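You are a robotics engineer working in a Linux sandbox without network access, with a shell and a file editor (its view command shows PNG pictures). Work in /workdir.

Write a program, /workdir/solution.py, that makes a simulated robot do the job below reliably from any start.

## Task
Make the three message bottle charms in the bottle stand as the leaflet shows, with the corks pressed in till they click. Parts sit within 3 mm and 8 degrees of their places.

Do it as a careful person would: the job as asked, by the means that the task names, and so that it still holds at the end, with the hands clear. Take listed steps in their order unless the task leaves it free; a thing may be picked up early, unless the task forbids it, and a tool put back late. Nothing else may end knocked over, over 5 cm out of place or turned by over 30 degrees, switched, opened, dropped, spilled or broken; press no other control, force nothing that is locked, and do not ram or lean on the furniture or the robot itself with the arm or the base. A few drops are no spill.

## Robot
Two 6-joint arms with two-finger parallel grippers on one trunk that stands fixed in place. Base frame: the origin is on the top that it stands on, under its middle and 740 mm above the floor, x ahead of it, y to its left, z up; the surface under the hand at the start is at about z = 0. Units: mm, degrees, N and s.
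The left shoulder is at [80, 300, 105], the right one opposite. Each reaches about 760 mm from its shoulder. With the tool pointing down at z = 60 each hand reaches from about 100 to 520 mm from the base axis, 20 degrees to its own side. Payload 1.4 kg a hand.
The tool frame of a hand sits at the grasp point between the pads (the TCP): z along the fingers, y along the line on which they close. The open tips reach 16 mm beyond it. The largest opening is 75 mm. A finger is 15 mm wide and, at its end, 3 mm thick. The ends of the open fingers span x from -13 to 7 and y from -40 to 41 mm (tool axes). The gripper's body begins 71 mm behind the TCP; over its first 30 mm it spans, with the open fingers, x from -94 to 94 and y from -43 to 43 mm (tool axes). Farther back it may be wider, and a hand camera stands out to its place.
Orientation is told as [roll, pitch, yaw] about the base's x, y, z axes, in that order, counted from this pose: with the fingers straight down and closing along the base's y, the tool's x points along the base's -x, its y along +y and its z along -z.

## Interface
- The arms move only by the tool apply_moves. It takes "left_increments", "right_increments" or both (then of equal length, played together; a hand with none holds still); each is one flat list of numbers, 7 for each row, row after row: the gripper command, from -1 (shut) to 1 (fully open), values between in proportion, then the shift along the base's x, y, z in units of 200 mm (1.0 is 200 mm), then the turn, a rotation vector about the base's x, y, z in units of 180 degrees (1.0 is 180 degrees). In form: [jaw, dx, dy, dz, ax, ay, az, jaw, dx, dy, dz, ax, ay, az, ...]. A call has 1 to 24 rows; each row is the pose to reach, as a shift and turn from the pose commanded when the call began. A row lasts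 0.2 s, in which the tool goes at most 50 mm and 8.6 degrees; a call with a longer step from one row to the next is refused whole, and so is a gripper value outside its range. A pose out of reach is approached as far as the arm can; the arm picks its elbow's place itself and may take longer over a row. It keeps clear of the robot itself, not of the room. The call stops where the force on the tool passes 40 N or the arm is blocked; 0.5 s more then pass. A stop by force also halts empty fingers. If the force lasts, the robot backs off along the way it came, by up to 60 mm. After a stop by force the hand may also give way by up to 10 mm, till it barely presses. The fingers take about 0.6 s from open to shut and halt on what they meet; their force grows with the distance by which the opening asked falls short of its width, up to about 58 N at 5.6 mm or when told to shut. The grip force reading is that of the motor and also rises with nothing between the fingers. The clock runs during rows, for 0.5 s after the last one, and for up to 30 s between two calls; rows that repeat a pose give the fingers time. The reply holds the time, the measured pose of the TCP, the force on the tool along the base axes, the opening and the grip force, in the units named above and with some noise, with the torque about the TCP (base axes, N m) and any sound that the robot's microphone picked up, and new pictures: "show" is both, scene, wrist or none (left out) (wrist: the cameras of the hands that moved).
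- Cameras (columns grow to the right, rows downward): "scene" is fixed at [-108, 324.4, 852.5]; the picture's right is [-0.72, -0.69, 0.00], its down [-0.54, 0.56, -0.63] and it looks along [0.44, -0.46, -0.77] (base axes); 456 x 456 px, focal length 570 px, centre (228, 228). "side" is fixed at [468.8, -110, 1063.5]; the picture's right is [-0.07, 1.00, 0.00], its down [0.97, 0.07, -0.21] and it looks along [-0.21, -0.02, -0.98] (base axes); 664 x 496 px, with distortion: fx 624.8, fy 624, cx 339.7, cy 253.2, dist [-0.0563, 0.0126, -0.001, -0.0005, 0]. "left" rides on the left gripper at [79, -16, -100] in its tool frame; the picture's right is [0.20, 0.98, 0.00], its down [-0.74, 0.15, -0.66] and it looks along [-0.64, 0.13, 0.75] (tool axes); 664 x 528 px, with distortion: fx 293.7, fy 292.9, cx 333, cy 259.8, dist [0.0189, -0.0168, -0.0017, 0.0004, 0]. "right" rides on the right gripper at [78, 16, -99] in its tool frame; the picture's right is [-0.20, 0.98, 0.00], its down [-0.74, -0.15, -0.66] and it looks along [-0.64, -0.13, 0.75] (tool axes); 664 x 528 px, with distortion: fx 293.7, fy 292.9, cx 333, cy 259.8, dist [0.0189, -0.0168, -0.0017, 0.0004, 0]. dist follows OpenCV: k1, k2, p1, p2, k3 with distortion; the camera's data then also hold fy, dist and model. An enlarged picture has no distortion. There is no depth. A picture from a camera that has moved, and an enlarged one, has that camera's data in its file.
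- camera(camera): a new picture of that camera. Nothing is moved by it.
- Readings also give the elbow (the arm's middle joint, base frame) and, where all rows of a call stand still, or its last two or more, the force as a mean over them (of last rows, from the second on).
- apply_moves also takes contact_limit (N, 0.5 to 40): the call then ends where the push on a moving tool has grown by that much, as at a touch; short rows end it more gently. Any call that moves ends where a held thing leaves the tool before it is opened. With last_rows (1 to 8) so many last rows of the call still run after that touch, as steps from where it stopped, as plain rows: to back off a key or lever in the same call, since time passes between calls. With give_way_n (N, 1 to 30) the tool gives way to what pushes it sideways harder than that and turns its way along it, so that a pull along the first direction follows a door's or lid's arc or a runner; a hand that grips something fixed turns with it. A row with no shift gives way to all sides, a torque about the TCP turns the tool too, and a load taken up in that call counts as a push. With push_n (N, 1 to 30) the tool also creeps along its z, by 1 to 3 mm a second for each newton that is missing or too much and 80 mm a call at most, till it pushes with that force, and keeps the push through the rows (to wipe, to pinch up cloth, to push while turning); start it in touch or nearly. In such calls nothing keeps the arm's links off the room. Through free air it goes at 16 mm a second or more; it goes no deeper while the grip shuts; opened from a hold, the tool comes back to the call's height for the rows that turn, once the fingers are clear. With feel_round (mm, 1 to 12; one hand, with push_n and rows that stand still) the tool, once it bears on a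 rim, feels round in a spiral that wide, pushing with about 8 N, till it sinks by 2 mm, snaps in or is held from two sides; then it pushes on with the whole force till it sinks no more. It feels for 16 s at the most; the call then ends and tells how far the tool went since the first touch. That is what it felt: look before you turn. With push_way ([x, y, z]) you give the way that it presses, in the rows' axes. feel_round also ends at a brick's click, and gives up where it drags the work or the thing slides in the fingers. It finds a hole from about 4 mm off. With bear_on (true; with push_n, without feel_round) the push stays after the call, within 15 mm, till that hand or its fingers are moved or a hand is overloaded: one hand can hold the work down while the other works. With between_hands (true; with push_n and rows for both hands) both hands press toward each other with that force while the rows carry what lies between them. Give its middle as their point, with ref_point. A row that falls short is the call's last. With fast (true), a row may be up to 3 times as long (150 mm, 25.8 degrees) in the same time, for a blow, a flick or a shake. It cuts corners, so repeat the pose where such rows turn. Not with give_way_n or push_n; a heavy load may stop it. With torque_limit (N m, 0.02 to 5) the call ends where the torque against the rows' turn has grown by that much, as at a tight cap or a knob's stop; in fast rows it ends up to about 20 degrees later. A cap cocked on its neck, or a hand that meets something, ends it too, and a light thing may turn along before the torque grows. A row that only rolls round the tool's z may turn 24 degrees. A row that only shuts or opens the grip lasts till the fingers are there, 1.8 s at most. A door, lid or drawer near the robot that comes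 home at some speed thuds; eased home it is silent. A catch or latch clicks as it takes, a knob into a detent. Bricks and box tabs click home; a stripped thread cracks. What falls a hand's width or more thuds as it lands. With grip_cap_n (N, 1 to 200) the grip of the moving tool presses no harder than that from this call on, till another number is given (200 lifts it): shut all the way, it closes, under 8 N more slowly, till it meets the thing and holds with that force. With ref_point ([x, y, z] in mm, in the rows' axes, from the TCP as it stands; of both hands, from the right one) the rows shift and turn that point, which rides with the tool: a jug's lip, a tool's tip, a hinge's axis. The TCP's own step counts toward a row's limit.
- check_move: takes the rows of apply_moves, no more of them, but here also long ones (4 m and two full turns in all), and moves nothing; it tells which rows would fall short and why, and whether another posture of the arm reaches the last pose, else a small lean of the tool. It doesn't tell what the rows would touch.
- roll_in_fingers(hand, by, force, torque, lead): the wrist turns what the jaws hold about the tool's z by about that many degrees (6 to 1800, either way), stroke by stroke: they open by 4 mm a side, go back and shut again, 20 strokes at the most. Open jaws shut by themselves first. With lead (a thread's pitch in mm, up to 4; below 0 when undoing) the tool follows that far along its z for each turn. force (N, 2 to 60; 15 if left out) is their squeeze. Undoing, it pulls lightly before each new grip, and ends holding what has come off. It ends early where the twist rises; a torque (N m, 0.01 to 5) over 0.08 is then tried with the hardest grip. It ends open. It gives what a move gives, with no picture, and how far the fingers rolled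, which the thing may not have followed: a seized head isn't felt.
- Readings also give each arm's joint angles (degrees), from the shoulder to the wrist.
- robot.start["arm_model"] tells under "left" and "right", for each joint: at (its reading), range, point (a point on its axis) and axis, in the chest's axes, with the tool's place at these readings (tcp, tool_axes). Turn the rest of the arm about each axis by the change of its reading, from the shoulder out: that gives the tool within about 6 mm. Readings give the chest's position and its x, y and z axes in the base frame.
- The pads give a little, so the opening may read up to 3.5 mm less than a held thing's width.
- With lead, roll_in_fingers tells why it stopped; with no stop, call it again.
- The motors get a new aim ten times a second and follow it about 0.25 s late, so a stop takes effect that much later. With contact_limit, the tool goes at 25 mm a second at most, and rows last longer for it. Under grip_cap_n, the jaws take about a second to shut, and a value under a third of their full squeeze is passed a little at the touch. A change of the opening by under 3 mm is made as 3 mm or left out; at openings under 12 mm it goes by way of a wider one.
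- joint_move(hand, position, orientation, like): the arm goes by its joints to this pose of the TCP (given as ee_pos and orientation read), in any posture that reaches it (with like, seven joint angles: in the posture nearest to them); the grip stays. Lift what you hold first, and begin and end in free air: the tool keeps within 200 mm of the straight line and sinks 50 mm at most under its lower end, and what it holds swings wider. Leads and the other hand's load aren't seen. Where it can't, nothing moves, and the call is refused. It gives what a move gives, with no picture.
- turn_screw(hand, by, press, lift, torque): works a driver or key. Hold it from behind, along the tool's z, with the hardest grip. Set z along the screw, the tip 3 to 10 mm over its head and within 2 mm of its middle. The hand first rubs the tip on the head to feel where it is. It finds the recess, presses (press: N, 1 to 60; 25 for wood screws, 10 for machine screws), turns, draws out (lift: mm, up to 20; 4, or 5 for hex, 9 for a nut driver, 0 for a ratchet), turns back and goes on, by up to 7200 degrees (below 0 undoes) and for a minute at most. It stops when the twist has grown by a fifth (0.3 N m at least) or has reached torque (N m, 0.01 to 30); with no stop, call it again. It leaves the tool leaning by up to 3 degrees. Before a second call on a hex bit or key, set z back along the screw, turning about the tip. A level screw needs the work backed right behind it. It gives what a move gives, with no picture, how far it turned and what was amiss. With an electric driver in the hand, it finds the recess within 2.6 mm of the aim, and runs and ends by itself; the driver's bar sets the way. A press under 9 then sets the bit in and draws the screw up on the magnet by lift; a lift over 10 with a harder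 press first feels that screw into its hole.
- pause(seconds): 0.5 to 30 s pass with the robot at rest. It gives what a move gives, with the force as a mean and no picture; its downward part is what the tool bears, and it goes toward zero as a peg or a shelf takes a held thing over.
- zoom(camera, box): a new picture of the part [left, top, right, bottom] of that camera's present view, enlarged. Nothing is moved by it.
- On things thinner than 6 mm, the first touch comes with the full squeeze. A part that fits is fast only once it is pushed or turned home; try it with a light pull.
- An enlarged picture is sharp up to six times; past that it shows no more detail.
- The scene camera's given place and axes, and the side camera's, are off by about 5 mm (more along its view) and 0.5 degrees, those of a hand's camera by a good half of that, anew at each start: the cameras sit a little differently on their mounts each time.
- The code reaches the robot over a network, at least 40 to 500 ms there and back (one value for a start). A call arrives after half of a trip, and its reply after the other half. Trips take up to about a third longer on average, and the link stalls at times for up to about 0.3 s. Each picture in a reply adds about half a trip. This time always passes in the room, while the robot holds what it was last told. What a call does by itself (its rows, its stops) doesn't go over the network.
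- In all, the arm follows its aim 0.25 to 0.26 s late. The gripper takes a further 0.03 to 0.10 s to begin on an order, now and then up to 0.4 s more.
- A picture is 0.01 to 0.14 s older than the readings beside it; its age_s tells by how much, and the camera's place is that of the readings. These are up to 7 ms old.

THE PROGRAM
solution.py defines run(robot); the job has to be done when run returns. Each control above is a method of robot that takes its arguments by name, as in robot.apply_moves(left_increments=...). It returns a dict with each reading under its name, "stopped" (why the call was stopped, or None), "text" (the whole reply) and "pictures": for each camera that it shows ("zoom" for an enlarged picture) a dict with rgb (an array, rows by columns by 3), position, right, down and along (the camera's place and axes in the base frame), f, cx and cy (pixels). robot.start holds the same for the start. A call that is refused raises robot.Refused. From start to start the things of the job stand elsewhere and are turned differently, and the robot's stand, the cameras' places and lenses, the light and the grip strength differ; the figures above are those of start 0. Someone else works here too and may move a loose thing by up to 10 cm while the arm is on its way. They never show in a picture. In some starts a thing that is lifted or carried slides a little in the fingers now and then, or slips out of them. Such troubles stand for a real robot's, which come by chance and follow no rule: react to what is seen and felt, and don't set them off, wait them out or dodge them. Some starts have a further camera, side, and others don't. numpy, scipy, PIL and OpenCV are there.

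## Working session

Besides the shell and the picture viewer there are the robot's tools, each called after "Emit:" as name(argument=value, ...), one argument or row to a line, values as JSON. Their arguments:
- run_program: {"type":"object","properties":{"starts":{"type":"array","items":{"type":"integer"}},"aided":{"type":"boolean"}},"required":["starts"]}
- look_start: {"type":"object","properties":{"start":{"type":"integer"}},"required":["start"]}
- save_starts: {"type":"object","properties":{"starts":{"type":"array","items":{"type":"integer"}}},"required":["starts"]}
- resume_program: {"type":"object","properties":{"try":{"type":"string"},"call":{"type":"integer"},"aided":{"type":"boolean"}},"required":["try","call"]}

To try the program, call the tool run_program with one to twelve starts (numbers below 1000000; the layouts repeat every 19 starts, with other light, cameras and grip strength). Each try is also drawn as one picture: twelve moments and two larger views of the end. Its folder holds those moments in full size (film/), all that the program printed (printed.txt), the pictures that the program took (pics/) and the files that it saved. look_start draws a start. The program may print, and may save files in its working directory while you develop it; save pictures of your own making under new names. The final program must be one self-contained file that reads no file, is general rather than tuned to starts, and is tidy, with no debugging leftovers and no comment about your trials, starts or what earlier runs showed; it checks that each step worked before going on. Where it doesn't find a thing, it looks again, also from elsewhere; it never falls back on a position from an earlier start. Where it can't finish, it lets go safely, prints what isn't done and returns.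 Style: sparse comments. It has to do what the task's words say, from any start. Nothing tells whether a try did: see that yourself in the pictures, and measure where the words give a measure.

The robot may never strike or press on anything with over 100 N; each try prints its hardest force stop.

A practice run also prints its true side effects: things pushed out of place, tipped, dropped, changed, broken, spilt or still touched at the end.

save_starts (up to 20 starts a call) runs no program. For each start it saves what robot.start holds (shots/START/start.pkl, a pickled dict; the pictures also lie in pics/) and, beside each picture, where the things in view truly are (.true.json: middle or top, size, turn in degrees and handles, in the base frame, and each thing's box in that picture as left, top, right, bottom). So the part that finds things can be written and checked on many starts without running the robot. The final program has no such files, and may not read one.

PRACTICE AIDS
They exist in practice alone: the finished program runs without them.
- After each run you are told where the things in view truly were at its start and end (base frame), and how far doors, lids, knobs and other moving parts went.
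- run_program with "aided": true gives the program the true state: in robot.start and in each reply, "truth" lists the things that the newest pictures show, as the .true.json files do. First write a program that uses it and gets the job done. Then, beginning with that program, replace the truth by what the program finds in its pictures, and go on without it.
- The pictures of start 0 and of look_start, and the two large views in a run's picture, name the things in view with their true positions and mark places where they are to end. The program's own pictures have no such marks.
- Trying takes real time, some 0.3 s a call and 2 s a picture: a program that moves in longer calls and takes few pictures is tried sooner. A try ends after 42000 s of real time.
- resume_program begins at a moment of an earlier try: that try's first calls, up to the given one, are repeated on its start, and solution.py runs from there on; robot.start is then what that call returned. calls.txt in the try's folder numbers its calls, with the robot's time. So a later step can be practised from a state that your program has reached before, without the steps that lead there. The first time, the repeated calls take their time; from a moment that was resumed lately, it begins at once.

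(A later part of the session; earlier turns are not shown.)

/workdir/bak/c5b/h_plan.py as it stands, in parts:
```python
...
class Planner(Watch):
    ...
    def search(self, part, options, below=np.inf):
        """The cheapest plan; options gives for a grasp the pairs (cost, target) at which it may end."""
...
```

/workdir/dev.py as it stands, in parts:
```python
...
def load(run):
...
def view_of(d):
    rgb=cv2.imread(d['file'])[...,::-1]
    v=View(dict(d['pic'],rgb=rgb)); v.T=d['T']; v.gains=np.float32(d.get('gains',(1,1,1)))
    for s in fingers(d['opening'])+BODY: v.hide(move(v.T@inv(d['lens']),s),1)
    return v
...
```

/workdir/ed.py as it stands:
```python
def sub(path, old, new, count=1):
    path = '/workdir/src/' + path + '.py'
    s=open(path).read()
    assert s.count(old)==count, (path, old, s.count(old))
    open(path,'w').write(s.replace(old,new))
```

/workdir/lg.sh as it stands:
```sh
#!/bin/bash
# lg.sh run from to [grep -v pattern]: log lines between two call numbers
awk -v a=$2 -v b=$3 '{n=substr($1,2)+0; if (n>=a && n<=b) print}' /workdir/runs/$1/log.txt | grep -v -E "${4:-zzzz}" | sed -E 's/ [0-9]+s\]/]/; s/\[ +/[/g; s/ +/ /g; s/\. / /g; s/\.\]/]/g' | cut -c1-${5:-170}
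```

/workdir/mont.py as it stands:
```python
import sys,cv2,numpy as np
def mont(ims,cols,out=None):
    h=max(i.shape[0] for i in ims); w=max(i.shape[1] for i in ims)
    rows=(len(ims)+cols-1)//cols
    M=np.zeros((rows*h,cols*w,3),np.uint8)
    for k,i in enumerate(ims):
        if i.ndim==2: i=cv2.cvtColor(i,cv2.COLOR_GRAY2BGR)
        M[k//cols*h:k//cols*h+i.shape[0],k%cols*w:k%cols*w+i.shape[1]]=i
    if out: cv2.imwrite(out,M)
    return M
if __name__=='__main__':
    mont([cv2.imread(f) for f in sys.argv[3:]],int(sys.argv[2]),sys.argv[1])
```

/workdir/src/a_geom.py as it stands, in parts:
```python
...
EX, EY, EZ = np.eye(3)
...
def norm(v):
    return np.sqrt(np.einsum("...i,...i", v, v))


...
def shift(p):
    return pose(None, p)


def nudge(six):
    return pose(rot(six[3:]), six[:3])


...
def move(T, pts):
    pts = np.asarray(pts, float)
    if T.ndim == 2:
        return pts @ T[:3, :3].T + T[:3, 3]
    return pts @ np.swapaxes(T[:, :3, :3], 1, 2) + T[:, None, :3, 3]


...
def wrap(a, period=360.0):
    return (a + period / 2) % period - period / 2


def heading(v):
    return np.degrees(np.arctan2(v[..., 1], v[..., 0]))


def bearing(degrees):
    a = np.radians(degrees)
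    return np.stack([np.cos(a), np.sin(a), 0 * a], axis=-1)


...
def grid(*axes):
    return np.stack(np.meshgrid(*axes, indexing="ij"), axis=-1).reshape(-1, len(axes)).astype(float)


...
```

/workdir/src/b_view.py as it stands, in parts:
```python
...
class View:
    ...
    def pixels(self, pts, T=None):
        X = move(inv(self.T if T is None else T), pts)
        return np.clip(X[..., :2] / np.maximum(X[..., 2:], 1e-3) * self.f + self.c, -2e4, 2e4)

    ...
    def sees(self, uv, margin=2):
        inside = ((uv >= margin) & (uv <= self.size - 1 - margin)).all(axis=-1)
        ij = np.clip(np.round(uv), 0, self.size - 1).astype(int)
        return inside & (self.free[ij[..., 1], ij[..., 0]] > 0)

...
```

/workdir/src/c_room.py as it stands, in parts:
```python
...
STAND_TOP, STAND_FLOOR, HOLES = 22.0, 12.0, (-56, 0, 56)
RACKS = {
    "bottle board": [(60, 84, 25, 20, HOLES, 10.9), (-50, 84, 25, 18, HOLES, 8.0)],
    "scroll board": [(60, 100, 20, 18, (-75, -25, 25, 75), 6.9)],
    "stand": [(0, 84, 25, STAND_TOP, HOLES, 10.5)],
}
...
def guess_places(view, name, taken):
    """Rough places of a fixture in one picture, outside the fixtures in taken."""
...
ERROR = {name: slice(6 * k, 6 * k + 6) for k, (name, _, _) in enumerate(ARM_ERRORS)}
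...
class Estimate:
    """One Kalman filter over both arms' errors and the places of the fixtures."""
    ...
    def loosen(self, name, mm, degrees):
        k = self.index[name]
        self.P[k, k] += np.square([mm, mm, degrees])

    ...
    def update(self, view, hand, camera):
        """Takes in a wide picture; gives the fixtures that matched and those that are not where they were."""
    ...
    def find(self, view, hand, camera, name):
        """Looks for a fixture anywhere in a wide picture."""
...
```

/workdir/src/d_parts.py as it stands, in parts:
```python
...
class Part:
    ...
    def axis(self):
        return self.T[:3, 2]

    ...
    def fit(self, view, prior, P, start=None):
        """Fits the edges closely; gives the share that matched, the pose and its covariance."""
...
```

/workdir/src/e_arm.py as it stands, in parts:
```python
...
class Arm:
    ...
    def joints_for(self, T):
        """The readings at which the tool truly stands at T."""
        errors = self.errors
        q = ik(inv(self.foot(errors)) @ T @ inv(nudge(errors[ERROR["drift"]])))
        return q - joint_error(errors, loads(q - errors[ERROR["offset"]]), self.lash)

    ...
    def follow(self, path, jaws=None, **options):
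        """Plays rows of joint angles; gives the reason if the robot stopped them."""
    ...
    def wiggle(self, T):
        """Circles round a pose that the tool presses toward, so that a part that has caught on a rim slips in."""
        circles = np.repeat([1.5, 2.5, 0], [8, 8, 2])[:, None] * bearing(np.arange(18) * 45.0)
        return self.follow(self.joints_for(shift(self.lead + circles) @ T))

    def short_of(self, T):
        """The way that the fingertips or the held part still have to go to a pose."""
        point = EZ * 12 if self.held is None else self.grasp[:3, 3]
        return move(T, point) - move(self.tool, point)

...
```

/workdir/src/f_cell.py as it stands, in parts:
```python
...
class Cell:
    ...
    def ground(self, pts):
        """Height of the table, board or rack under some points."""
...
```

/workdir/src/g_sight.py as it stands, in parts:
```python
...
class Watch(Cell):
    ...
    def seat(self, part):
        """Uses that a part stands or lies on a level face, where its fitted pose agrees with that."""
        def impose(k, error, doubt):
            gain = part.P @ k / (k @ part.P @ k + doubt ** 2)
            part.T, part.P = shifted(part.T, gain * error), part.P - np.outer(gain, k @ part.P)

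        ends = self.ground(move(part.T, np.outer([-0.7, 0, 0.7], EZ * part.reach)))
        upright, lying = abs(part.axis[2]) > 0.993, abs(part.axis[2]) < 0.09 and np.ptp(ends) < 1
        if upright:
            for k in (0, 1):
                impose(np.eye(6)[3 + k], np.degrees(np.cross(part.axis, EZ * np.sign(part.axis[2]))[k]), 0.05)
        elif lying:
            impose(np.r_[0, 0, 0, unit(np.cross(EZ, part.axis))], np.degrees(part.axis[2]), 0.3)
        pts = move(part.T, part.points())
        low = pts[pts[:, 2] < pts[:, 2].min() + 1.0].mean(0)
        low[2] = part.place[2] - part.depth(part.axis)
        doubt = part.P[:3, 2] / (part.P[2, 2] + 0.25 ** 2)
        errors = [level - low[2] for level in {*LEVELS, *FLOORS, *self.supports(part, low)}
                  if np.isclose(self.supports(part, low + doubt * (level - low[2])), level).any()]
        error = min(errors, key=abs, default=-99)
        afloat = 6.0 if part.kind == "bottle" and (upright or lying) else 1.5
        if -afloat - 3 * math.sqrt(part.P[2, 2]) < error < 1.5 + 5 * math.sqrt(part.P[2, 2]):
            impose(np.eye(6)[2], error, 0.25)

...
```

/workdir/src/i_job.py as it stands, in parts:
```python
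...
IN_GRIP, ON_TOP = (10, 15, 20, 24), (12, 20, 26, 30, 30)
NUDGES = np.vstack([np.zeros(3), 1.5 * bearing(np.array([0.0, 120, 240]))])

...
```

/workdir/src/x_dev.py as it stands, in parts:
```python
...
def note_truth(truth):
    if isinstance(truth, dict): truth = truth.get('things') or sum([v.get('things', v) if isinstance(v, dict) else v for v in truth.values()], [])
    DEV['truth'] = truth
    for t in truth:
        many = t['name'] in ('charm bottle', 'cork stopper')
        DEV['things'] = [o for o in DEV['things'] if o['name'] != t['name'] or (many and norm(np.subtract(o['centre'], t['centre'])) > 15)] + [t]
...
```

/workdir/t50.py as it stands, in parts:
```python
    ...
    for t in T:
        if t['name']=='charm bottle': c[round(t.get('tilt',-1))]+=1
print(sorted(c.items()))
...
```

```bash
cd /workdir && ./lg.sh 029_start80 536 560 'look|seated' 170; python3 - <<'E'
import re,glob,numpy as np
# last miss before each grip
r=[]
for f in sorted(glob.glob('/workdir/runs/02[79]_*/log.txt')):
    L=open(f).read().split('\n')
    for i,l in enumerate(L):
        if 'grip_cap_n' in l and '200' not in l.split('grip_cap_n')[1][:7]:
            m=re.search(r'line \w+ left \[(.*?)\]',L[i-1])
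            if m: r.append(np.array(m[1].split(),float))
r=np.array(r); n=np.linalg.norm(r,axis=1); print(len(r),np.percentile(n,[50,90,97,99,100]).round(1)); print(r[n>2.2])
E
```

```text
[538] follow f113 cork [300.6 29.4 32.6] [0.01 -0 1 ] err [0.2 0.5 0.6] tilt 0/0
[539] line right left [0.18 -0.51 2.65] 0.06 F [0.6 1.4 1.7] w 32.4
[540] line right left [0.57 0.35 1.92] 0.16 F [0.2 0.7 0.3] w 32.4
[541] line right left [-0.35 0.08 1.44] 0.17 F [0.5 1 0.9] w 32.4
[542] line right left [0.56 0.17 -0.37] 0.15 F [-1 0.6 0.4] w 32.4
[543] jaw 0 {'grip_cap_n': 25} 18.4 21.9
[544] TROUBLE install cork 2 the cork sits badly in the fingers
[547] gauge f114 cork [232.1 -111.7 58.4] [-0 -0.01 1 ] q0.69 at [0.8 -0.2 9.6] ax [0 0 -1] err [-0.4 0.4 0.4] tilt 0/0
[548] line right left [1.68 0.61 1.85] 0.59 F [0.8 0.3 0.2] w 18.4
[549] line right left [0.28 0 1.29] 0.45 F [-0.4 0.3 0.3] w 18.4
[550] line right left [0.44 0.78 -0.1 ] 0.39 F [2.7 1 1.4] w 18.4
[551] line right left [0.52 -0.23 0.62] 0.45 F [-0.1 -0.5 1.2] w 18.4
[552] jaw 35.5 {} 35.5 0.1
[555] follow f115 cork [231.9 -112.4 15.1] [0 0 1] err [-0.7 -0.2 1.1] tilt 0/0
[555] BEGIN install cork 2 clock 811.6
[558] seen f116 cork [232.1 -111.4 14.7] [0 -0 1] q1.03 c0.87 m0.061 k1.0 err [-0.4 0.7 0.7] tilt 0/0
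[558] PLAN cork [232 -112 14] [0 -0 1] right home cost 10 at [0 0 13.5] lean 0 open 33.5 fab 285 0s
[559] jaw 33.5 {} 32.4 0.0
408 [0.8 1.3 1.5 1.9 4.2]
[[-0.94  0.37  4.08]]
```

```bash
cd /workdir && python3 - <<'E'
from ed import sub
sub('e_arm', '''        return self.follow(self.joints_for(shift(self.lead + circles) @ T))''', '''        return self.follow(self.joints_for(shift(self.lead + self.short_of(T) * (1, 1, 0) + circles) @ T))''')
sub('i_job', "np.vstack([np.zeros(3), 1.5 *", "np.vstack([np.zeros((2, 3)), 1.5 *")
sub('g_sight', '''        ends = self.ground(move(part.T, np.outer([-0.7, 0, 0.7], EZ * part.reach)))
        upright, lying = abs(part.axis[2]) > 0.993, abs(part.axis[2]) < 0.09 and np.ptp(ends) < 1
''', '''        under = self.ground(move(part.T, np.outer([-0.7, 0, 0.7, -1.2, 1.2], EZ * part.reach)))
        slope_allowed = 0.2 if part.kind == "bottle" and np.ptp(under) < 1 else 0.09
        upright, lying = abs(part.axis[2]) > 0.993, abs(part.axis[2]) < slope_allowed and np.ptp(under[:3]) < 1
''')
E
cat src/f_cell.py; sed -n 60,296p src/c_room.py
```

```text
# ---------------------------------------------------------------- finding ways

RINGS = grid([-75, -25, 25, 75], [-50], [FELT_Z + 7])
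# The table's far, left and right edges from the stand; walls or furniture may rise there.
TABLE = (425, 684, -640)


def outside(d):
    """Distance from a box, given the distances from its pairs of faces."""
    return norm(np.maximum(d, 0)) + np.minimum(d.max(-1), 0)


def box_distance(own, y, a, b, top):
    return outside(np.stack([np.abs(own[..., 0]) - a, np.abs(own[..., 1] - y) - b, own[..., 2] - top], axis=-1))


class Cell:
    """Both arms and what stands round them."""

    def __init__(self, robot):
        self.robot, self.estimate = robot, Estimate()
        self.arms = {hand: Arm(robot, hand, self.estimate) for hand in ("right", "left")}
        self.leaflet, self.parts, self.cloth = None, [], Cloth()
        self.random = np.random.default_rng(0)

    def other(self, arm):
        return self.arms["left" if arm.hand == "right" else "right"]

    def ground(self, pts):
        """Height of the table, board or rack under some points."""
        z = np.zeros(np.shape(pts)[:-1])
        for name, place in self.estimate.places().items():
            x, y, _ = np.moveaxis(move(inv(place), pts), -1, 0)
            for middle, a, b, top in fixture_boxes(name) + [(0, *FELT, FELT_Z)] * (name != "stand"):
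                z = np.maximum(z, top * ((np.abs(x) < a) & (np.abs(y - middle) < b)))
        return z

    def behind_leaflet(self, pts):
        x, y, z = np.moveaxis(move(inv(self.leaflet), pts), -1, 0)
        return -outside(np.stack([np.abs(x) - 214, 0.45 * z - 0.89 * y - 1, z - 270], axis=-1))

    def distance(self, pts, skip=(), cloth=12.0):
        """Distance from points to the nearest thing on the table; the fabric may be entered by some mm."""
        shape, pts = pts.shape[:-1], pts.reshape(-1, 3)
        d = np.minimum(pts[:, 2], np.hypot(pts[:, 0] - 8 + 0.22 * np.maximum(pts[:, 2] - 100, 0), pts[:, 1]) - 58)
        if self.leaflet is None:
            limits = [d, pts[:, 2] - 80, 0.9 * (400 - pts[:, 0]) + 0.45 * pts[:, 2], 380 - pts[:, 1], 840 + pts[:, 1]]
            return np.min(limits, axis=0).reshape(shape)
        x, y = (pts[:, :2] - self.estimate["stand"][:2]).T
        d = np.min([d, -self.behind_leaflet(pts), TABLE[0] - x, TABLE[1] - y, y - TABLE[2]], axis=0)
        low = pts[:, 2] < 115
        near, e = pts[low], d[low]
        e = np.minimum(e, self.cloth.distance(near) + cloth)
        for name, place in self.estimate.places().items():
            own = move(inv(place), near)
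            close = (own[:, 2] < 65) & (np.abs(own[:, :2]).max(1) < 175)
            gaps = [box_distance(own[close], *box) for box in fixture_boxes(name)]
            if name == "scroll board":
                gaps += [norm(own[close] - ring) - 10 for ring in RINGS]
            e[close] = np.minimum(e[close], np.min(gaps, axis=0))
        for part in self.parts:
            if part not in skip:
                close = np.flatnonzero(np.abs(near[:, 1] - part.place[1]) < part.reach + 45)
                close = close[np.abs(near[close] - part.place).max(1) < part.reach + 45]
                if len(close):
                    e[close] = np.minimum(e[close], part.distance(near[close]))
        d[low] = e
        return d.reshape(shape)

    def room_for(self, arm, q, opening, skip=(), fine=True):
        """Free room round the arm at each set of joint angles; far below zero where they are out of range."""
        q = np.asarray(q).reshape(-1, 6)
        room = np.full(len(q), -99.0)
        balls = self.other(arm).parked(ARM_BALLS + UPPER_BALLS + [(5, (440, 0, 410), 115)])
        for chunk in np.array_split(np.flatnonzero(slack(q) > 0), len(q) // 300 + 1):
            if len(chunk):
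                frames = arm.frames(q[chunk])
                pts, radii = arm.shape(frames, opening, fine)
                d = (self.distance(pts, skip) - radii).min(1)
                pts, radii = arm.shape(frames, opening, False)
                for centre, radius in balls:
                    d = np.minimum(d, (norm(pts - centre) - radii).min(1) - radius - 5)
                hand = move(frames[5] @ TOOL, np.vstack([arm.camera_points[:27], skin(BODY[0], 45), [(0, 0, 16)]]))
                for k, centre, radius in ARM_BALLS + UPPER_BALLS:
                    if k < 3:
                        d = np.minimum(d, norm(hand - move(frames[k], [centre])).min(1) - radius - (6 if k else 30))
                room[chunk] = d
        return room

    def way(self, arm, goal):
        """Sets of joint angles to go through, clear of everything."""
        start, skip = arm.aim, [arm.held]

        def room(q):
            free = self.room_for(arm, q, arm.opening, skip)
            if arm.held is not None:
                free = np.minimum(free, self.distance(move(arm.true_pose(q) @ arm.grasp, arm.held.points()), skip).min(1))
            return free

        ends = room(np.array([start, goal]))

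        def tightest(stops):
            """The least room on a way, leaving out what its ends make unavoidable."""
            q = np.vstack([np.linspace(a, b, int(np.abs(a - b).max() / 2.0) + 2) for a, b in zip([start] + stops, stops)])
            tips = arm.true_pose(q)[:, :3, 3]
            lowest = np.minimum(*[min(tips[k, 2], 95) - 8 + 0.6 * norm(tips - tips[k]) for k in (0, -1)])
            too_low = (np.minimum(lowest, 100) - tips[:, 2]).max()
            need = np.minimum(*[min(end, 15) - 0.5 + 0.12 * np.maximum(np.abs(q - q[k]).max(1) * 2, norm(tips - tips[k]))
                                for end, k in zip(ends, (0, -1))])
            free = room(q)
            return free[free < need].min(initial=99.0 if too_low < 0 else 7 - too_low / 15)

        def raised(q, by):
            T = arm.true_pose(q)
            for inward in (0, 0.5, 1.0):
                back = unit((arm.base[:3, 3] - T[:3, 3]) * (1, 1, 0)) * by * inward
                up = np.clip(arm.joints_for(shift(EZ * by + back) @ T), LOW + 1, HIGH - 1)
                if np.isfinite(up).all():
                    return up
            return q

        tries = [[goal]] + [[raised(start, a), raised(goal, b), goal] for a, b in ((30, 30), (70, 70), (0, 110), (110, 0), (120, 120))]
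        best = (-99.0, None)
        for k in range(90):
            if k < len(tries):
                stops = tries[k]
            else:
                middle = np.clip((start + goal) / 2 + self.random.normal((0, -15, -10, 0, 0, 0), 14), LOW + 1, HIGH - 1)
                stops = [raised(start, self.random.uniform(5, 90)), middle, raised(goal, self.random.uniform(5, 90)), goal]
            best = max(best, (tightest(stops), stops), key=lambda way: way[0])
            if best[0] > max(22 - 0.6 * max(k - 10, 0), 4):
                return best[1]
        return None

    def travel(self, arm, goal):
        stops = self.way(arm, goal) if slack(goal) > 0 else None
        if stops is None:
            raise Trouble(f"no free way for the {arm.hand} arm")
        arm.swing(stops)

    def park(self, arm):
        if np.abs(arm.q - PARKED).max() > 3:
            self.travel(arm, PARKED)

    def look(self, arm):
        """A wide picture whose pose is fitted to the fixtures."""
        view, camera = arm.picture()
        if arm.held is not None:
            view.hide(move(arm.tool @ arm.grasp, arm.held.points()), 3.0)
        view.matched, lost = self.estimate.update(view, arm.hand, camera)
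        for name in RACKS:
            if name in lost or (name not in self.estimate.known and (name != "stand" or view.matched)):
                if self.estimate.find(view, arm.hand, camera, name):
                    view.matched.append(name)
        arm.balance(view)
        return view

    def clear_view(self, eye, target):
        """How far the line of sight to a point passes from everything but the part that is there."""
        line = target + unit(eye - target) * np.arange(16, norm(eye - target), 5.0)[:, None]
        return self.distance(line, [part for part in self.parts if part.distance(target) < 3], cloth=6.0).min()

    def viewpoints(self, arm, target, distance, slant=0.0, unlike=(), across=None):
        """Joint angles from which the hand's camera has a point in plain view, best first."""
        rays = np.array([-turn(EZ, b) @ turn(EY, a) @ EZ for a in range(0, 61, 10) for b in range(0, 360, 30 if a else 360)])
        rolls = turn(EZ, np.arange(0, 360, 15.0))
        sight = unit(arm.lens[:3, :3] @ (0, -0.42, 1))
        frames, costs = [], []
        for ray in rays:
            R = along_axis(ray) @ rolls @ along_axis(sight).T
            frames.append(pose(R, target - ray * distance - R @ arm.lens[:3, 3]))
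            cost = abs(angle(ray, -EZ) - slant) + (0 if across is None else max(40 - angle(ray, across), 0))
            if self.leaflet is not None:
                cost += 4 * np.clip(9 - self.clear_view(target - ray * distance, target), 0, 15)
            costs.append(cost)
        q = arm.joints_for(np.concatenate(frames))
        cost = np.repeat(costs, len(rolls)) + 0.08 * np.abs(q - arm.q).max(1)
        for seen in unlike:
            cost += 0.5 * np.maximum(70 - np.abs(q - seen).max(1), 0)
        q, cost = q[slack(q) > 2], cost[slack(q) > 2]
        q = q[np.argsort(cost)[:300]]
        return q[self.room_for(arm, q, arm.opening, fine=False) > 25]

    def look_at(self, arm, target, distance, **options):
        self.park(self.other(arm))
        for q in self.viewpoints(arm, target, distance, **options)[:4]:
            stops = self.way(arm, q)
            if stops is not None:
                arm.swing(stops)
                return self.look(arm)
        return None

    def map_room(self):
        """Finds the boards, the stand and the leaflet, and calibrates both arms on them."""
        views = []
        tours = {"right": [(320, -480), (300, -250), (360, -20), (340, -400), (300, -200), (330, -600)],
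                 "left": [(340, 40), (380, 120), (320, -40), (360, 20)]}
        for hand, targets in tours.items():
            arm, used = self.arms[hand], []
            for k, target in enumerate(targets * 2):
                if k >= len(targets) and len(self.estimate.known) == len(RACKS):
                    break
                view = self.look_at(arm, np.array([*target, 0.0]), 370 if k < 3 else 300, slant=10 * (k % 3), unlike=used)
                used.append(arm.q)
                if view is not None and view.matched:
                    views.append(view)
        missing = set(RACKS) - self.estimate.known
        if missing:
            raise Trouble("not found: " + ", ".join(missing))
        self.leaflet = find_leaflet(views, self.estimate.places())
        for view in views:
            self.cloth.carve(view)
    """For each camera pose, how well the outline of a board's felt agrees with the picture."""
    own, _, out, change = fixture_edges(name, EZ * 500)
    keep = change[:, 2] != 0
    inner, outer = (view.pixels(move(place, own[keep] + s * out[keep]), np.array(cameras)) for s in (-3, 3))
    step = blueness(sample(view.rgb, inner)) - blueness(sample(view.rgb, outer))
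    return (np.clip(step, -0.1, 0.4) * view.sees(inner) * view.sees(outer)).sum(1)


def best_places(layers, kernels, pts, yaws, count):
    """Slides turned kernels over pictures from above; gives the best (x, y, yaw)."""
    found = []
    for yaw in yaws:
        score = sum(cv2.filter2D(layer.astype(np.float32), -1, kernel.astype(np.float32), borderType=cv2.BORDER_CONSTANT)
                    for layer, kernel in zip(layers, kernels(yaw)))
        at = np.unravel_index(score.argmax(), score.shape)
        found.append((score[at], np.array([*pts[at][:2], yaw])))
    found.sort(key=lambda item: -item[0])
    kept = []
    for _, p in found:
        if all(norm(p[:2] - k[:2]) > 30 or abs(wrap(p[2] - k[2])) > 20 for k in kept):
            kept.append(p)
    return kept[:count]


def guess_places(view, name, taken):
    """Rough places of a fixture in one picture, outside the fixtures in taken."""
    stand = name == "stand"
    step, half = (2.0, 96) if stand else (5.0, 200)
    rgb, valid, pts = view.from_above((80, -850), (700, 420), step, STAND_TOP if stand else FELT_Z)
    for other, place in taken.items():
        if other != "stand":
            valid &= (np.abs(move(inv(place), pts)[..., :2]) > BOARD[:2]).any(-1)
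    if valid.sum() * step ** 2 < 20000:
        return []
    span = np.arange(-half, half + 1, step)
    around = np.dstack([*np.meshgrid(span, span), np.zeros((len(span),) * 2)])
    if stand:
        light = np.log(rgb[..., 0] + 8)
        gx, gy = cv2.Sobel(light, -1, 1, 0), cv2.Sobel(light, -1, 0, 1)
        weight = cv2.erode(valid.astype(np.uint8), np.ones((5, 5))) / (np.hypot(gx, gy) + 0.5)

        def holes(yaw):
            d = around[:, :, None] - np.outer(HOLES, bearing(yaw))
            ring = (unit(d) * np.exp(-0.5 * ((norm(d) - 10.5) / 1.8) ** 2)[..., None]).sum(2)
            return ring[..., 0], ring[..., 1]

        return best_places((gx * weight, gy * weight), holes, pts, np.arange(-180, 0, 2.0), 4)
    blue = blueness(rgb)
    felt = np.clip((blue - np.percentile(blue[valid], 25) - 0.4) / 0.25, -1, 1) * valid

    def pattern(yaw):
        x, y, _ = np.moveaxis(around @ turn(EZ, yaw), -1, 0)
        margin = np.maximum(np.abs(x) - FELT[0], np.abs(y) - FELT[1])
        kernel = np.where(margin < 0, 1.0, -1.5 * (margin < 25))
        for middle, a, b, *_ in RACKS[name]:
            kernel[(np.abs(x) < a) & (np.abs(y - middle) < b)] = -2.0
        return (kernel,)

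    return best_places((felt,), pattern, pts, np.arange(-180, 180, 5.0), 3)


def find_leaflet(views, places):
    """The middle and direction of the leaflet's lower edge, with y pointing behind it."""
    votes = 0.0
    for view in views:
        rgb, valid, pts = view.from_above((250, -750), (800, 350), 4.0, 0.0)
        for name, place in places.items():
            valid &= (np.abs(move(inv(place), pts)[..., :2]) > np.add(fixture_boxes(name)[-1][1:3], 6)).any(-1)
        if valid.sum() > 500:
            near = view.from_above((100, -650), (400, 150), 8.0, 0.0)
            wood = np.percentile(blueness(near[0])[near[1]], 30) if near[1].sum() > 100 else -0.55
            votes = votes + np.clip((blueness(rgb) - wood - 0.28) / 0.1, -1, 1) * valid
    span = np.arange(-260, 261, 4.0)
    around = np.dstack([*np.meshgrid(span, span), np.zeros((len(span),) * 2)])

    def edge(yaw):
        x, y, _ = np.moveaxis(around @ turn(EZ, yaw), -1, 0)
        sheet = np.clip(np.minimum(210 - np.abs(x), y) / 4, -1, 1)
        return (sheet * (np.abs(y) < 22) * (np.abs(x) < 255),)

    return flat(*best_places((np.clip(votes, -2, 2),), edge, pts, np.arange(-130, -49, 1.0), 1)[0])


# What sets a true tool pose off from the read one: (name, expected value, spread).
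ARM_ERRORS = [
    ("offset", [0] * 6, [0.7, 1.0, 1.0, 2.5, 2.0, 2.0]),
    ("sag", [0, 0.045, 0.05, 0.25, 0.42, 0], [0, 0.02, 0.04, 0.1, 0.15, 0]),
    ("play", [-0.08, 0, 0, 0.15, 0.09, 0.11], [0.025, 0, 0, 0.06, 0.04, 0.05]),
    ("foot", [3, 0, -1, 0, -0.8, 0], [9, 6, 5, 0.4, 0.7, 0]),
    ("mount", [0] * 6, [2.2, 2.2, 2.2, 0.35, 0.35, 0.35]),
    ("drift", [0] * 6, [0.3, 0.3, 0.3, 0.06, 0.06, 0.06]),
]
ERROR = {name: slice(6 * k, 6 * k + 6) for k, (name, _, _) in enumerate(ARM_ERRORS)}
ERROR_MEAN, ERROR_SPREAD = (np.concatenate([row[k] for row in ARM_ERRORS]).astype(float) for k in (1, 2))


def joint_error(errors, torque, lash):
    bearing_on = np.tanh(torque / 0.05)
    bearing_on[..., 0] = lash
    return errors[ERROR["offset"]] + errors[ERROR["sag"]] * torque + errors[ERROR["play"]] * bearing_on


class Estimate:
    """One Kalman filter over both arms' errors and the places of the fixtures."""

    def __init__(self):
        n = len(ERROR_MEAN)
        self.index = {"left": np.arange(n), "right": np.arange(n, 2 * n)}
        self.index.update({name: 2 * n + 3 * k + np.arange(3) for k, name in enumerate(RACKS)})
        self.x = np.concatenate([ERROR_MEAN, ERROR_MEAN, np.zeros(3 * len(RACKS))])
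        self.P = np.diag(np.concatenate([ERROR_SPREAD, ERROR_SPREAD, np.ones(3 * len(RACKS))]) ** 2)
        self.known = set()

    def __getitem__(self, name):
        return self.x[self.index[name]]

    def place(self, name):
        return flat(*self[name])

    def places(self):
        return {name: self.place(name) for name in RACKS if name in self.known}

    def loosen(self, name, mm, degrees):
        k = self.index[name]
        self.P[k, k] += np.square([mm, mm, degrees])

    def age(self, hand, travel):
        """The part of an arm's error that the model misses fades as the joints move."""
        k, keep = self.index[hand][ERROR["drift"]], math.exp(-0.02 - travel / 40)
        self.x[k] *= keep
        self.P[k] *= keep
        self.P[:, k] *= keep
        self.P[k, k] += (1 - keep ** 2) * ERROR_SPREAD[ERROR["drift"]] ** 2

    def sensitivity(self, hand, camera, x):
        """The camera's pose, and how it shifts and turns with each of the arm's errors."""
        T = camera(x[self.index[hand]])
        back = inv(T)

        def change(errors):
            D = back @ camera(errors)
            return np.r_[D[:3, 3], rotvec(D[:3, :3])]

        return T, slope(change, x[self.index[hand]])[1]

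    def rows(self, view, hand, name, x, T, A, own):
        """Pixels of a fixture's points, and their Jacobian over the whole state."""
        at = x[self.index[name]]
        uv, J = slope(lambda d: view.pixels(move(flat(*(at + d[6:])), own), T @ nudge(d[:6])).ravel(), np.zeros(9))
        rows = np.zeros((len(uv), len(x)))
        rows[:, self.index[hand]], rows[:, self.index[name]] = J[:, :6] @ A, J[:, 6:]
        return uv.reshape(-1, 2), rows.reshape(len(own), 2, -1)

    def doubt(self, view, hand, camera, names):
        """Largest spread, in pixels, of where the fixtures are expected."""
        T, A = self.sensitivity(hand, camera, self.x)
        spread = [0.0]
        for name in names:
            own = grid([-80, 0, 80], [0] if name == "stand" else [-100, 0, 100], [15])
            uv, rows = self.rows(view, hand, name, self.x, T, A, own)
            spread += [math.sqrt(np.trace(r @ self.P @ r.T)) for r in rows[view.sees(uv)]]
        return max(spread)

    def fit(self, view, hand, camera, names, prior, P, reach, x):
        """Fits fixtures' edges from x on; gives the state, its covariance and each one's (points matched, number in view)."""
        tally = {}
        for reach in [r for r in (14, 10, 7, 4.5, 3) if r <= reach] + [2, 2]:
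            T, A = self.sensitivity(hand, camera, x)
            H, g = np.zeros_like(P), np.zeros_like(x)
            scale = reach / 3.5 if reach > 2 else 0.45
            for name in names:
                own, n, seen, shown = match_edges(view, name, flat(*x[self.index[name]]), reach, T)
                tally[name] = (own[:0], shown)
                if len(own) >= 8:
                    uv, rows = self.rows(view, hand, name, x, T, A, own)
                    r, rows = ((uv - seen) * n).sum(1), np.einsum("ij,ijk->ik", n, rows)
                    tally[name] = (own[np.abs(r) < 0.8], shown)
                    w = 1 / (1 + (r / scale) ** 2) / (2 * scale) ** 2
                    H += rows.T @ (rows * w[:, None])
                    g += rows.T @ (w * (rows @ (x - prior) - r))
            after = np.linalg.solve(np.eye(len(x)) + P @ H, P)
            x = prior + after @ g
        return x, (after + after.T) / 2, tally

    def aimed(self, view, hand, camera, names):
        """The state with the camera's direction searched coarsely, for an arm that is little known yet."""
        arm = self.index[hand]
        T, A = self.sensitivity(hand, camera, self.x)
        turns = grid(np.arange(-7, 7.1, 1.0), np.arange(-7, 7.1, 1.0), np.arange(-4, 4.1, 2.0))
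        scores = sum(felt_score(view, name, self.place(name), [T @ pose(rot(t)) for t in turns]) for name in names)
        C = self.P[:, arm] @ A.T
        want = np.r_[0, 0, 0, turns[np.argmax(scores)]]
        return self.x + C @ np.linalg.solve(A @ C[arm] + np.diag([1, 1, 1, 0.01, 0.01, 0.01]), want)

    def update(self, view, hand, camera):
        """Takes in a wide picture; gives the fixtures that matched and those that are not where they were."""
        names, lost, share = list(self.places()), [], {}
        while names:
            doubt = self.doubt(view, hand, camera, names)
            boards = [name for name in names if name != "stand"]
            start = self.aimed(view, hand, camera, boards) if doubt > 7 and boards else self.x
            x, P, tally = self.fit(view, hand, camera, names, self.x, self.P, 3 + 3 * doubt, start)
            share = {name: len(good) / shown for name, (good, shown) in tally.items() if shown > 70}
            worst = min(share, key=share.get, default=None)
            if worst is None or share[worst] > 0.3:
                if share:
                    self.x, self.P = x, P
                break
            names.remove(worst)
            del share[worst]
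            lost.append(worst)
        view.T = camera(self[hand])
        return list(share), lost

    def find(self, view, hand, camera, name):
        """Looks for a fixture anywhere in a wide picture."""
        taken = {other: place for other, place in self.places().items() if other != name}
        k, best = self.index[name], (0.0, None, None)
        for guess in guess_places(view, name, taken):
            prior, P = self.x.copy(), self.P.copy()
            prior[k], P[k], P[:, k] = guess, 0, 0
            P[k, k] = np.square([30, 30, 10])
            x = prior
            for _ in range(2):
                x, after, tally = self.fit(view, hand, camera, [name], prior, P, 4.5 if name == "stand" else 14, x)
            good, shown = tally[name]
            whole = shown > 220
            if name == "stand":
                whole = all((norm(good - (hole, 0, STAND_TOP)) < 12).sum() >= 7 for hole in HOLES)
            if whole and len(good) / max(shown, 1) > best[0]:
                best = (len(good) / shown, x, after)
        if best[0] < (0.4 if name == "stand" else 0.6):
            return False
        _, self.x, self.P = best
        self.known.add(name)
        view.T = camera(self[hand])
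        return True
```

```bash
cd /workdir && cat > t54.py <<'E'
import re,glob,collections
c=collections.Counter()
for f in sorted(glob.glob('runs/02[079]_*/log.txt')):
    L=open(f).read().split('\n'); last=''
    for i,l in enumerate(L):
        if ' look ' in l: last=l
        if 'PEER' in l:
            c['peer',"'st'" in last]+=1
            if "'st'" not in last: print(f,last)
        if ' gauge ' in l and i+1<len(L):
            m=re.search(r'\[ *([-\d.]+) +([-\d.]+) +([-\d.]+) *\]',l); x,y,z=map(float,m.groups())
            if 'st' and ('follow' in L[i+1].lower() and 'bottle' in L[i+1] or ('bottle' in l and 58<z<90)):
                c['gauge',"'st'" in last]+=1
                if "'st'" not in last: print(f,last[:70],l[:60])
        if 'NOFOLLOW' in l: c['nofollow',l.split()[4]]+=1
print(c)
E
python3 t54.py | tail -20
cat > t55.py <<'E'
from dev import *
import collections
c=collections.defaultdict(list); rng=np.random.default_rng(0)
for run in ['029_start77','029_start81','029_start84','029_start87']:
    V=load(run)
    for k,d in enumerate(V):
        if d['tag']!='wide' or 'stand' not in d['places'] or len(d['places'])<3 or k%2: continue
        v=view_of(d); S=d['places']['stand']
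        if not v.sees(v.pixels(move(S,grid([-80,0,80],[0],[22])))).all(): continue
        e=Estimate(); e.known=set(RACKS); e.x[:]=0; e.P[:]=0; h=d['hand']; i=e.index[h][ERROR['drift']]; e.P[i,i]=np.square([1,1,1,.2,.2,.2])
        for n,P in d['places'].items(): e.x[e.index[n]]=P[0,3],P[1,3],heading(P[:3,0]); e.loosen(n,.3,.1)
        true=e['stand'].copy(); e.x[e.index['stand']]+=np.r_[bearing(rng.uniform(0,360))[:2]*rng.uniform(15,100),0]
        T0=d['T']; cam=lambda er:T0@nudge(er[ERROR['drift']])
        m,lost=e.update(v,h,cam); ok=e.find(v,h,cam,'stand')
        inn=sum(t['name']=='charm bottle' and abs(t['centre'][2]-41)<1.5 for t in d['things']); corks=sum(t['name']=='cork stopper' and abs(t['centre'][2]-76)<1.5 for t in d['things'])
        dist=norm(v.eye-S[:3,3])
        c[inn,corks>0,'near' if dist<270 else 'far'].append(('stand' in m,'stand' in lost,ok,ok and norm((e['stand']-true))<2))
for k in sorted(c): print(k,len(c[k]),np.sum(c[k],0))
E
time python3 t55.py
```

```text
runs/020_start51/log.txt [314 761s] look v121 right [ 42.   0.  38.  81.  28. -40.] ['sc'] inno [315 762s] gauge f69 bottle [ 217.8 -302.5   84. ] [-0.   -0
runs/020_start51/log.txt [318 767s] look v123 right [ 43.   3.  41.  76.  28. -39.] ['sc'] inno [319 768s] gauge f70 bottle [ 217.  -302.1   62.7] [ 0.   -0
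runs/020_start51/log.txt [365 885s] look v143 right [ 75. -35.  61.  52.  55.  77.] [] inno [0. [366 886s] gauge f82 bottle [ 215.1 -190.1   62.2] [ 0.02 -0
runs/020_start52/log.txt [217 408s] look v83 right [-33. -34.  59.  30. -48. -48.] [] inno [0.4 [218 409s] gauge f45 bottle [ 303.4 -327.7   71.1] [-0.    0
runs/020_start53/log.txt [327 468s] look v123 right [ 32. -35.  53.  16.   3.   4.] ['bo'] inno [328 468s] gauge f70 blue scroll [ 319.  -141.   114.6] [-0.
runs/020_start53/log.txt [331 472s] look v125 right [ 33. -34.  57.  11.   3.   4.] ['bo'] inno [332 473s] gauge f72 blue scroll [ 318.2 -140.7   96. ] [-0.
runs/027_start67/log.txt [147 415s] look v71 right [ 20. -35.  50.  58.  52.  75.] ['sc'] inno  [148 417s] gauge f43 bottle [ 253.4 -360.5   82.2] [-0.01  0
runs/027_start67/log.txt [151 421s] look v73 right [ 17. -35.  54.  51.  49.  71.] ['sc'] inno  [152 423s] gauge f44 bottle [ 255.  -360.5   63. ] [ 0.01 -0
runs/027_start71/log.txt [219 572s] look v90 left [-78.  14.  11.  64.  -3.  26.] ['bo'] inno [ [220 576s] gauge f48 bottle [155.   37.5  62.3] [0.27 0.96 0
runs/027_start74/log.txt [132 339s] look v53 right [19. -1. 24. 34. -1.  3.] ['bo'] inno [0.3   [133 342s] gauge f29 bottle [ 398.3 -184.5   70.5] [-0. -0. 
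runs/027_start74/log.txt [180 424s] look v67 right [ 59.  16.  28.  73.  48. -55.] ['bo', 'sc'] [181 427s] gauge f36 bottle [ 312.7 -198.    84.1] [ 0. -0. 
runs/027_start74/log.txt [184 431s] look v69 right [ 59.  19.  30.  68.  48. -55.] ['bo', 'sc'] [185 433s] gauge f37 bottle [ 313.7 -197.    60.9] [ 0.01 -0
runs/027_start74/log.txt [191 443s] look v71 right [ 59.  18.  30.  67.  48. -56.] ['bo', 'sc'] [192 446s] gauge f38 bottle [ 314.8 -198.3   64.4] [-0.   -0
runs/027_start74/log.txt [198 455s] look v73 right [ 59.  18.  30.  67.  49. -55.] ['bo', 'sc'] [199 457s] gauge f39 bottle [ 314.2 -198.    63.4] [-0.   -0
runs/029_start86/log.txt [113 384s] look v58 right [ 3. -8. 34. 32. -4.  1.] [] inno [0.37 0.08 [114 386s] gauge f34 bottle [ 351.6 -282.4   62.3] [0.89 0.0
runs/029_start86/log.txt [210 579s] look v90 right [ 21. -34.  50.  59.  53.  77.] ['sc'] inno  [211 582s] gauge f50 bottle [ 251.6 -356.9   83.9] [-0.01  0
Counter({('gauge', True): 560, ('peer', True): 429, ('gauge', False): 16, ('nofollow', 'bottle'): 9, ('nofollow', 'cork'): 2})
(0, False, 'far') 9 [0 8 7 7]
(0, False, 'near') 4 [0 4 4 4]
(1, False, 'near') 4 [0 4 4 4]
(2, False, 'near') 1 [0 1 0 0]
(3, False, 'near') 16 [ 0 14  0  0]
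(3, True, 'far') 1 [0 0 0 0]
(3, True, 'near') 16 [ 0 15  0  0]
real	2m5.145s
user	1m54.131s
sys	0m0.981s
```

```bash
cd /workdir && cat > t56.py <<'E'
from dev import *
import collections
cs=[]
for run in ['029_start77','029_start81','029_start84','029_start87','027_start70','027_start74']:
    V=load(run); got=collections.Counter()
    for k,d in enumerate(V):
        if d['tag']!='wide' or 'stand' not in d['places'] or len(d['places'])<3: continue
        v=view_of(d); S=d['places']['stand']
        if not v.sees(v.pixels(move(S,grid([-80,0,80],[0],[22])))).all(): continue
        inn=sum(t['name']=='charm bottle' and abs(t['centre'][2]-41)<1.5 for t in d['things']); corks=sum(t['name']=='cork stopper' and abs(t['centre'][2]-76)<1.5 for t in d['things'])
        key=(inn,corks>0,norm(v.eye-S[:3,3])<270); got[key]+=1
        if got[key]<=2: cs.append((run,k,key,d))
pickle.dump(cs,open('v/standcases.pkl','wb')); print(len(cs))
E
python3 t56.py; cat > t57.py <<'E'
from dev import *
import collections
cs=pickle.load(open('v/standcases.pkl','rb')); c=collections.defaultdict(list)
for run,k,key,d in cs:
    v=view_of(d); S=d['places']['stand']; true=np.array([S[0,3],S[1,3],heading(S[:3,0])])
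    g=guess_places(v,'stand',{n:p for n,p in d['places'].items() if n!='stand'})
    rank=[i for i,p in enumerate(g) if norm(p[:2]-true[:2])<4 and abs(wrap(p[2]-true[2]))<3]
    e=Estimate(); e.known=set(RACKS); e.x[:]=0; e.P[:]=0; h=d['hand']; i=e.index[h][ERROR['drift']]; e.P[i,i]=np.square([1,1,1,.2,.2,.2])
    for n,P in d['places'].items(): e.x[e.index[n]]=P[0,3],P[1,3],heading(P[:3,0]); e.loosen(n,.3,.1)
    T0=d['T']; cam=lambda er:T0@nudge(er[ERROR['drift']])
    x,P,t=e.fit(v,h,cam,['stand'],e.x,e.P,3,e.x); good,shown=t['stand']
    s=''
    if len(sys.argv)>1:
        e.x[e.index['stand']]+=(50,40,0); ok=e.find(v,h,cam,'stand'); s=(ok,norm(e['stand']-true).round(1))
    print(run[-2:],k,key[0],int(key[1]),int(key[2]),rank,'%.2f'%(len(good)/shown),shown,[int((norm(good-(hole,0,22))<12).sum()) for hole in HOLES],[int((good[:,0]*s>83).sum()) for s in (1,-1)],s)
E
python3 t57.py | awk '{printf "%s | ", $0; if (NR%2==0) print ""}'
```

```text
81
77 3 0 0 0 [0] 0.99 154 [16, 16, 16] [12, 12]  | 77 5 0 0 0 [0] 0.90 166 [16, 16, 16] [9, 12]  | 
77 37 0 0 1 [0] 0.65 167 [16, 15, 7] [6, 11]  | 77 39 0 0 1 [0] 0.56 183 [15, 15, 5] [9, 7]  | 
77 43 1 0 0 [0] 0.70 166 [10, 13, 14] [11, 12]  | 77 47 1 0 1 [0] 0.59 195 [12, 16, 13] [11, 9]  | 
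77 49 1 0 1 [0] 0.55 195 [12, 15, 15] [10, 9]  | 77 51 2 0 1 [0] 0.77 225 [3, 7, 11] [6, 9]  | 
77 57 2 0 1 [0] 0.54 195 [11, 13, 14] [10, 11]  | 77 67 3 0 1 [1] 0.69 154 [3, 2, 11] [9, 11]  | 
77 69 3 0 1 [0] 0.70 152 [2, 4, 10] [9, 11]  | 77 123 3 0 0 [] 0.55 166 [9, 8, 7] [6, 12]  | 
77 127 3 0 0 [2] 0.47 194 [11, 13, 14] [5, 12]  | 77 145 3 1 1 [0] 0.51 154 [2, 1, 9] [6, 12]  | 
77 147 3 1 1 [] 0.66 202 [4, 0, 5] [4, 12]  | 77 168 3 1 0 [] 0.77 79 [12, 10, 0] [0, 11]  | 
77 173 3 1 0 [] 0.51 207 [14, 14, 13] [8, 12]  | 81 2 0 0 0 [0] 0.95 145 [16, 16, 16] [6, 12]  | 
81 4 0 0 0 [0] 0.94 144 [12, 16, 16] [6, 12]  | 81 41 0 0 1 [0] 0.69 195 [15, 16, 15] [11, 11]  | 
81 43 0 0 1 [0] 0.62 193 [14, 15, 12] [10, 11]  | 81 45 1 0 1 [0] 0.87 234 [16, 16, 16] [5, 10]  | 
81 51 1 0 1 [0] 0.62 194 [6, 16, 15] [8, 11]  | 81 55 2 0 1 [0] 0.84 219 [3, 16, 15] [7, 3]  | 
81 64 2 0 1 [] 0.46 151 [8, 15, 0] [0, 12]  | 81 78 3 0 1 [0] 0.74 154 [2, 7, 11] [9, 12]  | 
81 80 3 0 1 [0] 0.57 195 [2, 9, 13] [9, 12]  | 81 169 3 1 1 [] 0.59 154 [6, 3, 1] [12, 2]  | 
81 171 3 1 1 [] 0.55 146 [5, 2, 1] [12, 0]  | 81 175 3 1 0 [] 0.85 99 [14, 0, 0] [0, 15]  | 
84 1 0 0 0 [0] 0.97 124 [16, 16, 16] [8, 12]  | 84 3 0 0 0 [0] 0.99 154 [16, 16, 16] [12, 11]  | 
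84 40 0 0 1 [0] 0.67 195 [16, 15, 12] [11, 11]  | 84 42 0 0 1 [0] 0.63 195 [13, 15, 9] [11, 11]  | 
84 44 1 0 1 [0] 0.88 200 [9, 16, 13] [8, 12]  | 84 51 1 0 1 [0] 0.48 190 [13, 11, 10] [10, 6]  | 
84 61 2 0 0 [] 0.49 175 [15, 14, 8] [0, 12]  | 84 63 2 0 0 [] 0.47 157 [14, 15, 0] [0, 12]  | 
84 77 3 0 1 [0] 0.71 154 [4, 2, 11] [9, 11]  | 84 79 3 0 1 [0] 0.70 153 [5, 4, 9] [8, 12]  | 
84 85 3 0 0 [0] 0.54 202 [13, 14, 10] [12, 9]  | 84 133 3 0 0 [0] 0.74 122 [9, 11, 14] [5, 10]  | 
84 149 3 1 1 [0] 0.60 154 [2, 3, 5] [8, 12]  | 84 151 3 1 1 [] 0.75 228 [4, 0, 5] [6, 11]  | 
87 2 0 0 0 [0] 0.95 154 [16, 16, 16] [6, 12]  | 87 3 0 0 0 [1] 0.88 121 [16, 11, 11] [12, 2]  | 
87 44 0 0 1 [0] 0.63 195 [16, 16, 13] [10, 10]  | 87 46 0 0 1 [0] 0.59 195 [16, 14, 12] [10, 11]  | 
87 48 1 0 1 [0] 0.83 218 [10, 15, 16] [5, 12]  | 87 54 1 0 1 [0] 0.56 195 [9, 15, 16] [9, 10]  | 
87 75 3 0 1 [0] 0.75 154 [1, 9, 12] [8, 12]  | 87 77 3 0 1 [0] 0.71 154 [1, 9, 12] [7, 11]  | 
87 91 3 0 0 [] 0.72 248 [6, 12, 16] [12, 9]  | 87 151 3 1 0 [] 0.52 42 [0, 0, 0] [0, 7]  | 
87 161 3 1 1 [] 0.51 154 [0, 4, 6] [3, 12]  | 87 163 3 1 1 [1] 0.55 149 [0, 2, 6] [5, 12]  | 
70 3 0 0 0 [0] 0.99 144 [16, 13, 16] [11, 12]  | 70 5 0 0 0 [0] 0.89 158 [16, 16, 15] [3, 12]  | 
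70 40 0 0 1 [0] 0.56 195 [14, 14, 13] [10, 11]  | 70 42 0 0 1 [0] 0.49 195 [15, 13, 8] [9, 10]  | 
70 52 1 0 0 [] 0.55 193 [10, 14, 14] [12, 8]  | 70 56 1 0 1 [] 0.44 125 [11, 8, 0] [0, 12]  | 
70 68 1 0 1 [0] 0.83 150 [7, 14, 14] [12, 7]  | 70 91 3 0 1 [] 0.79 214 [3, 11, 0] [8, 1]  | 
70 97 3 0 1 [] 0.72 152 [4, 6, 7] [10, 10]  | 70 123 3 0 0 [] 0.83 245 [2, 13, 14] [12, 7]  | 
70 187 3 1 1 [] 0.67 137 [7, 4, 5] [7, 1]  | 70 189 3 1 1 [] 0.53 144 [1, 5, 4] [4, 11]  | 
74 1 0 0 0 [0] 0.99 112 [16, 16, 12] [6, 12]  | 74 3 0 0 0 [0] 0.98 154 [16, 16, 16] [11, 11]  | 
74 81 1 0 1 [0] 0.51 195 [9, 11, 13] [9, 12]  | 74 83 1 0 1 [0] 0.49 195 [7, 13, 12] [9, 12]  | 
74 91 2 0 1 [0] 0.72 153 [15, 4, 10] [8, 11]  | 74 93 2 0 1 [0] 0.52 192 [11, 5, 11] [8, 10]  | 
74 101 3 0 1 [] 0.70 154 [2, 6, 11] [8, 12]  | 74 103 3 0 1 [0] 0.67 153 [1, 4, 10] [8, 12]  | 
74 157 3 0 0 [0] 0.63 125 [4, 12, 10] [0, 12]  | 74 171 3 0 0 [0] 0.47 204 [10, 12, 13] [6, 12]  | 
74 195 3 1 0 [0] 0.48 205 [11, 11, 13] [6, 12]  | 74 199 3 1 1 [] 0.56 136 [5, 3, 1] [8, 0]  | 
74 201 3 1 1 [] 0.57 132 [5, 3, 2] [8, 0]  | 
```

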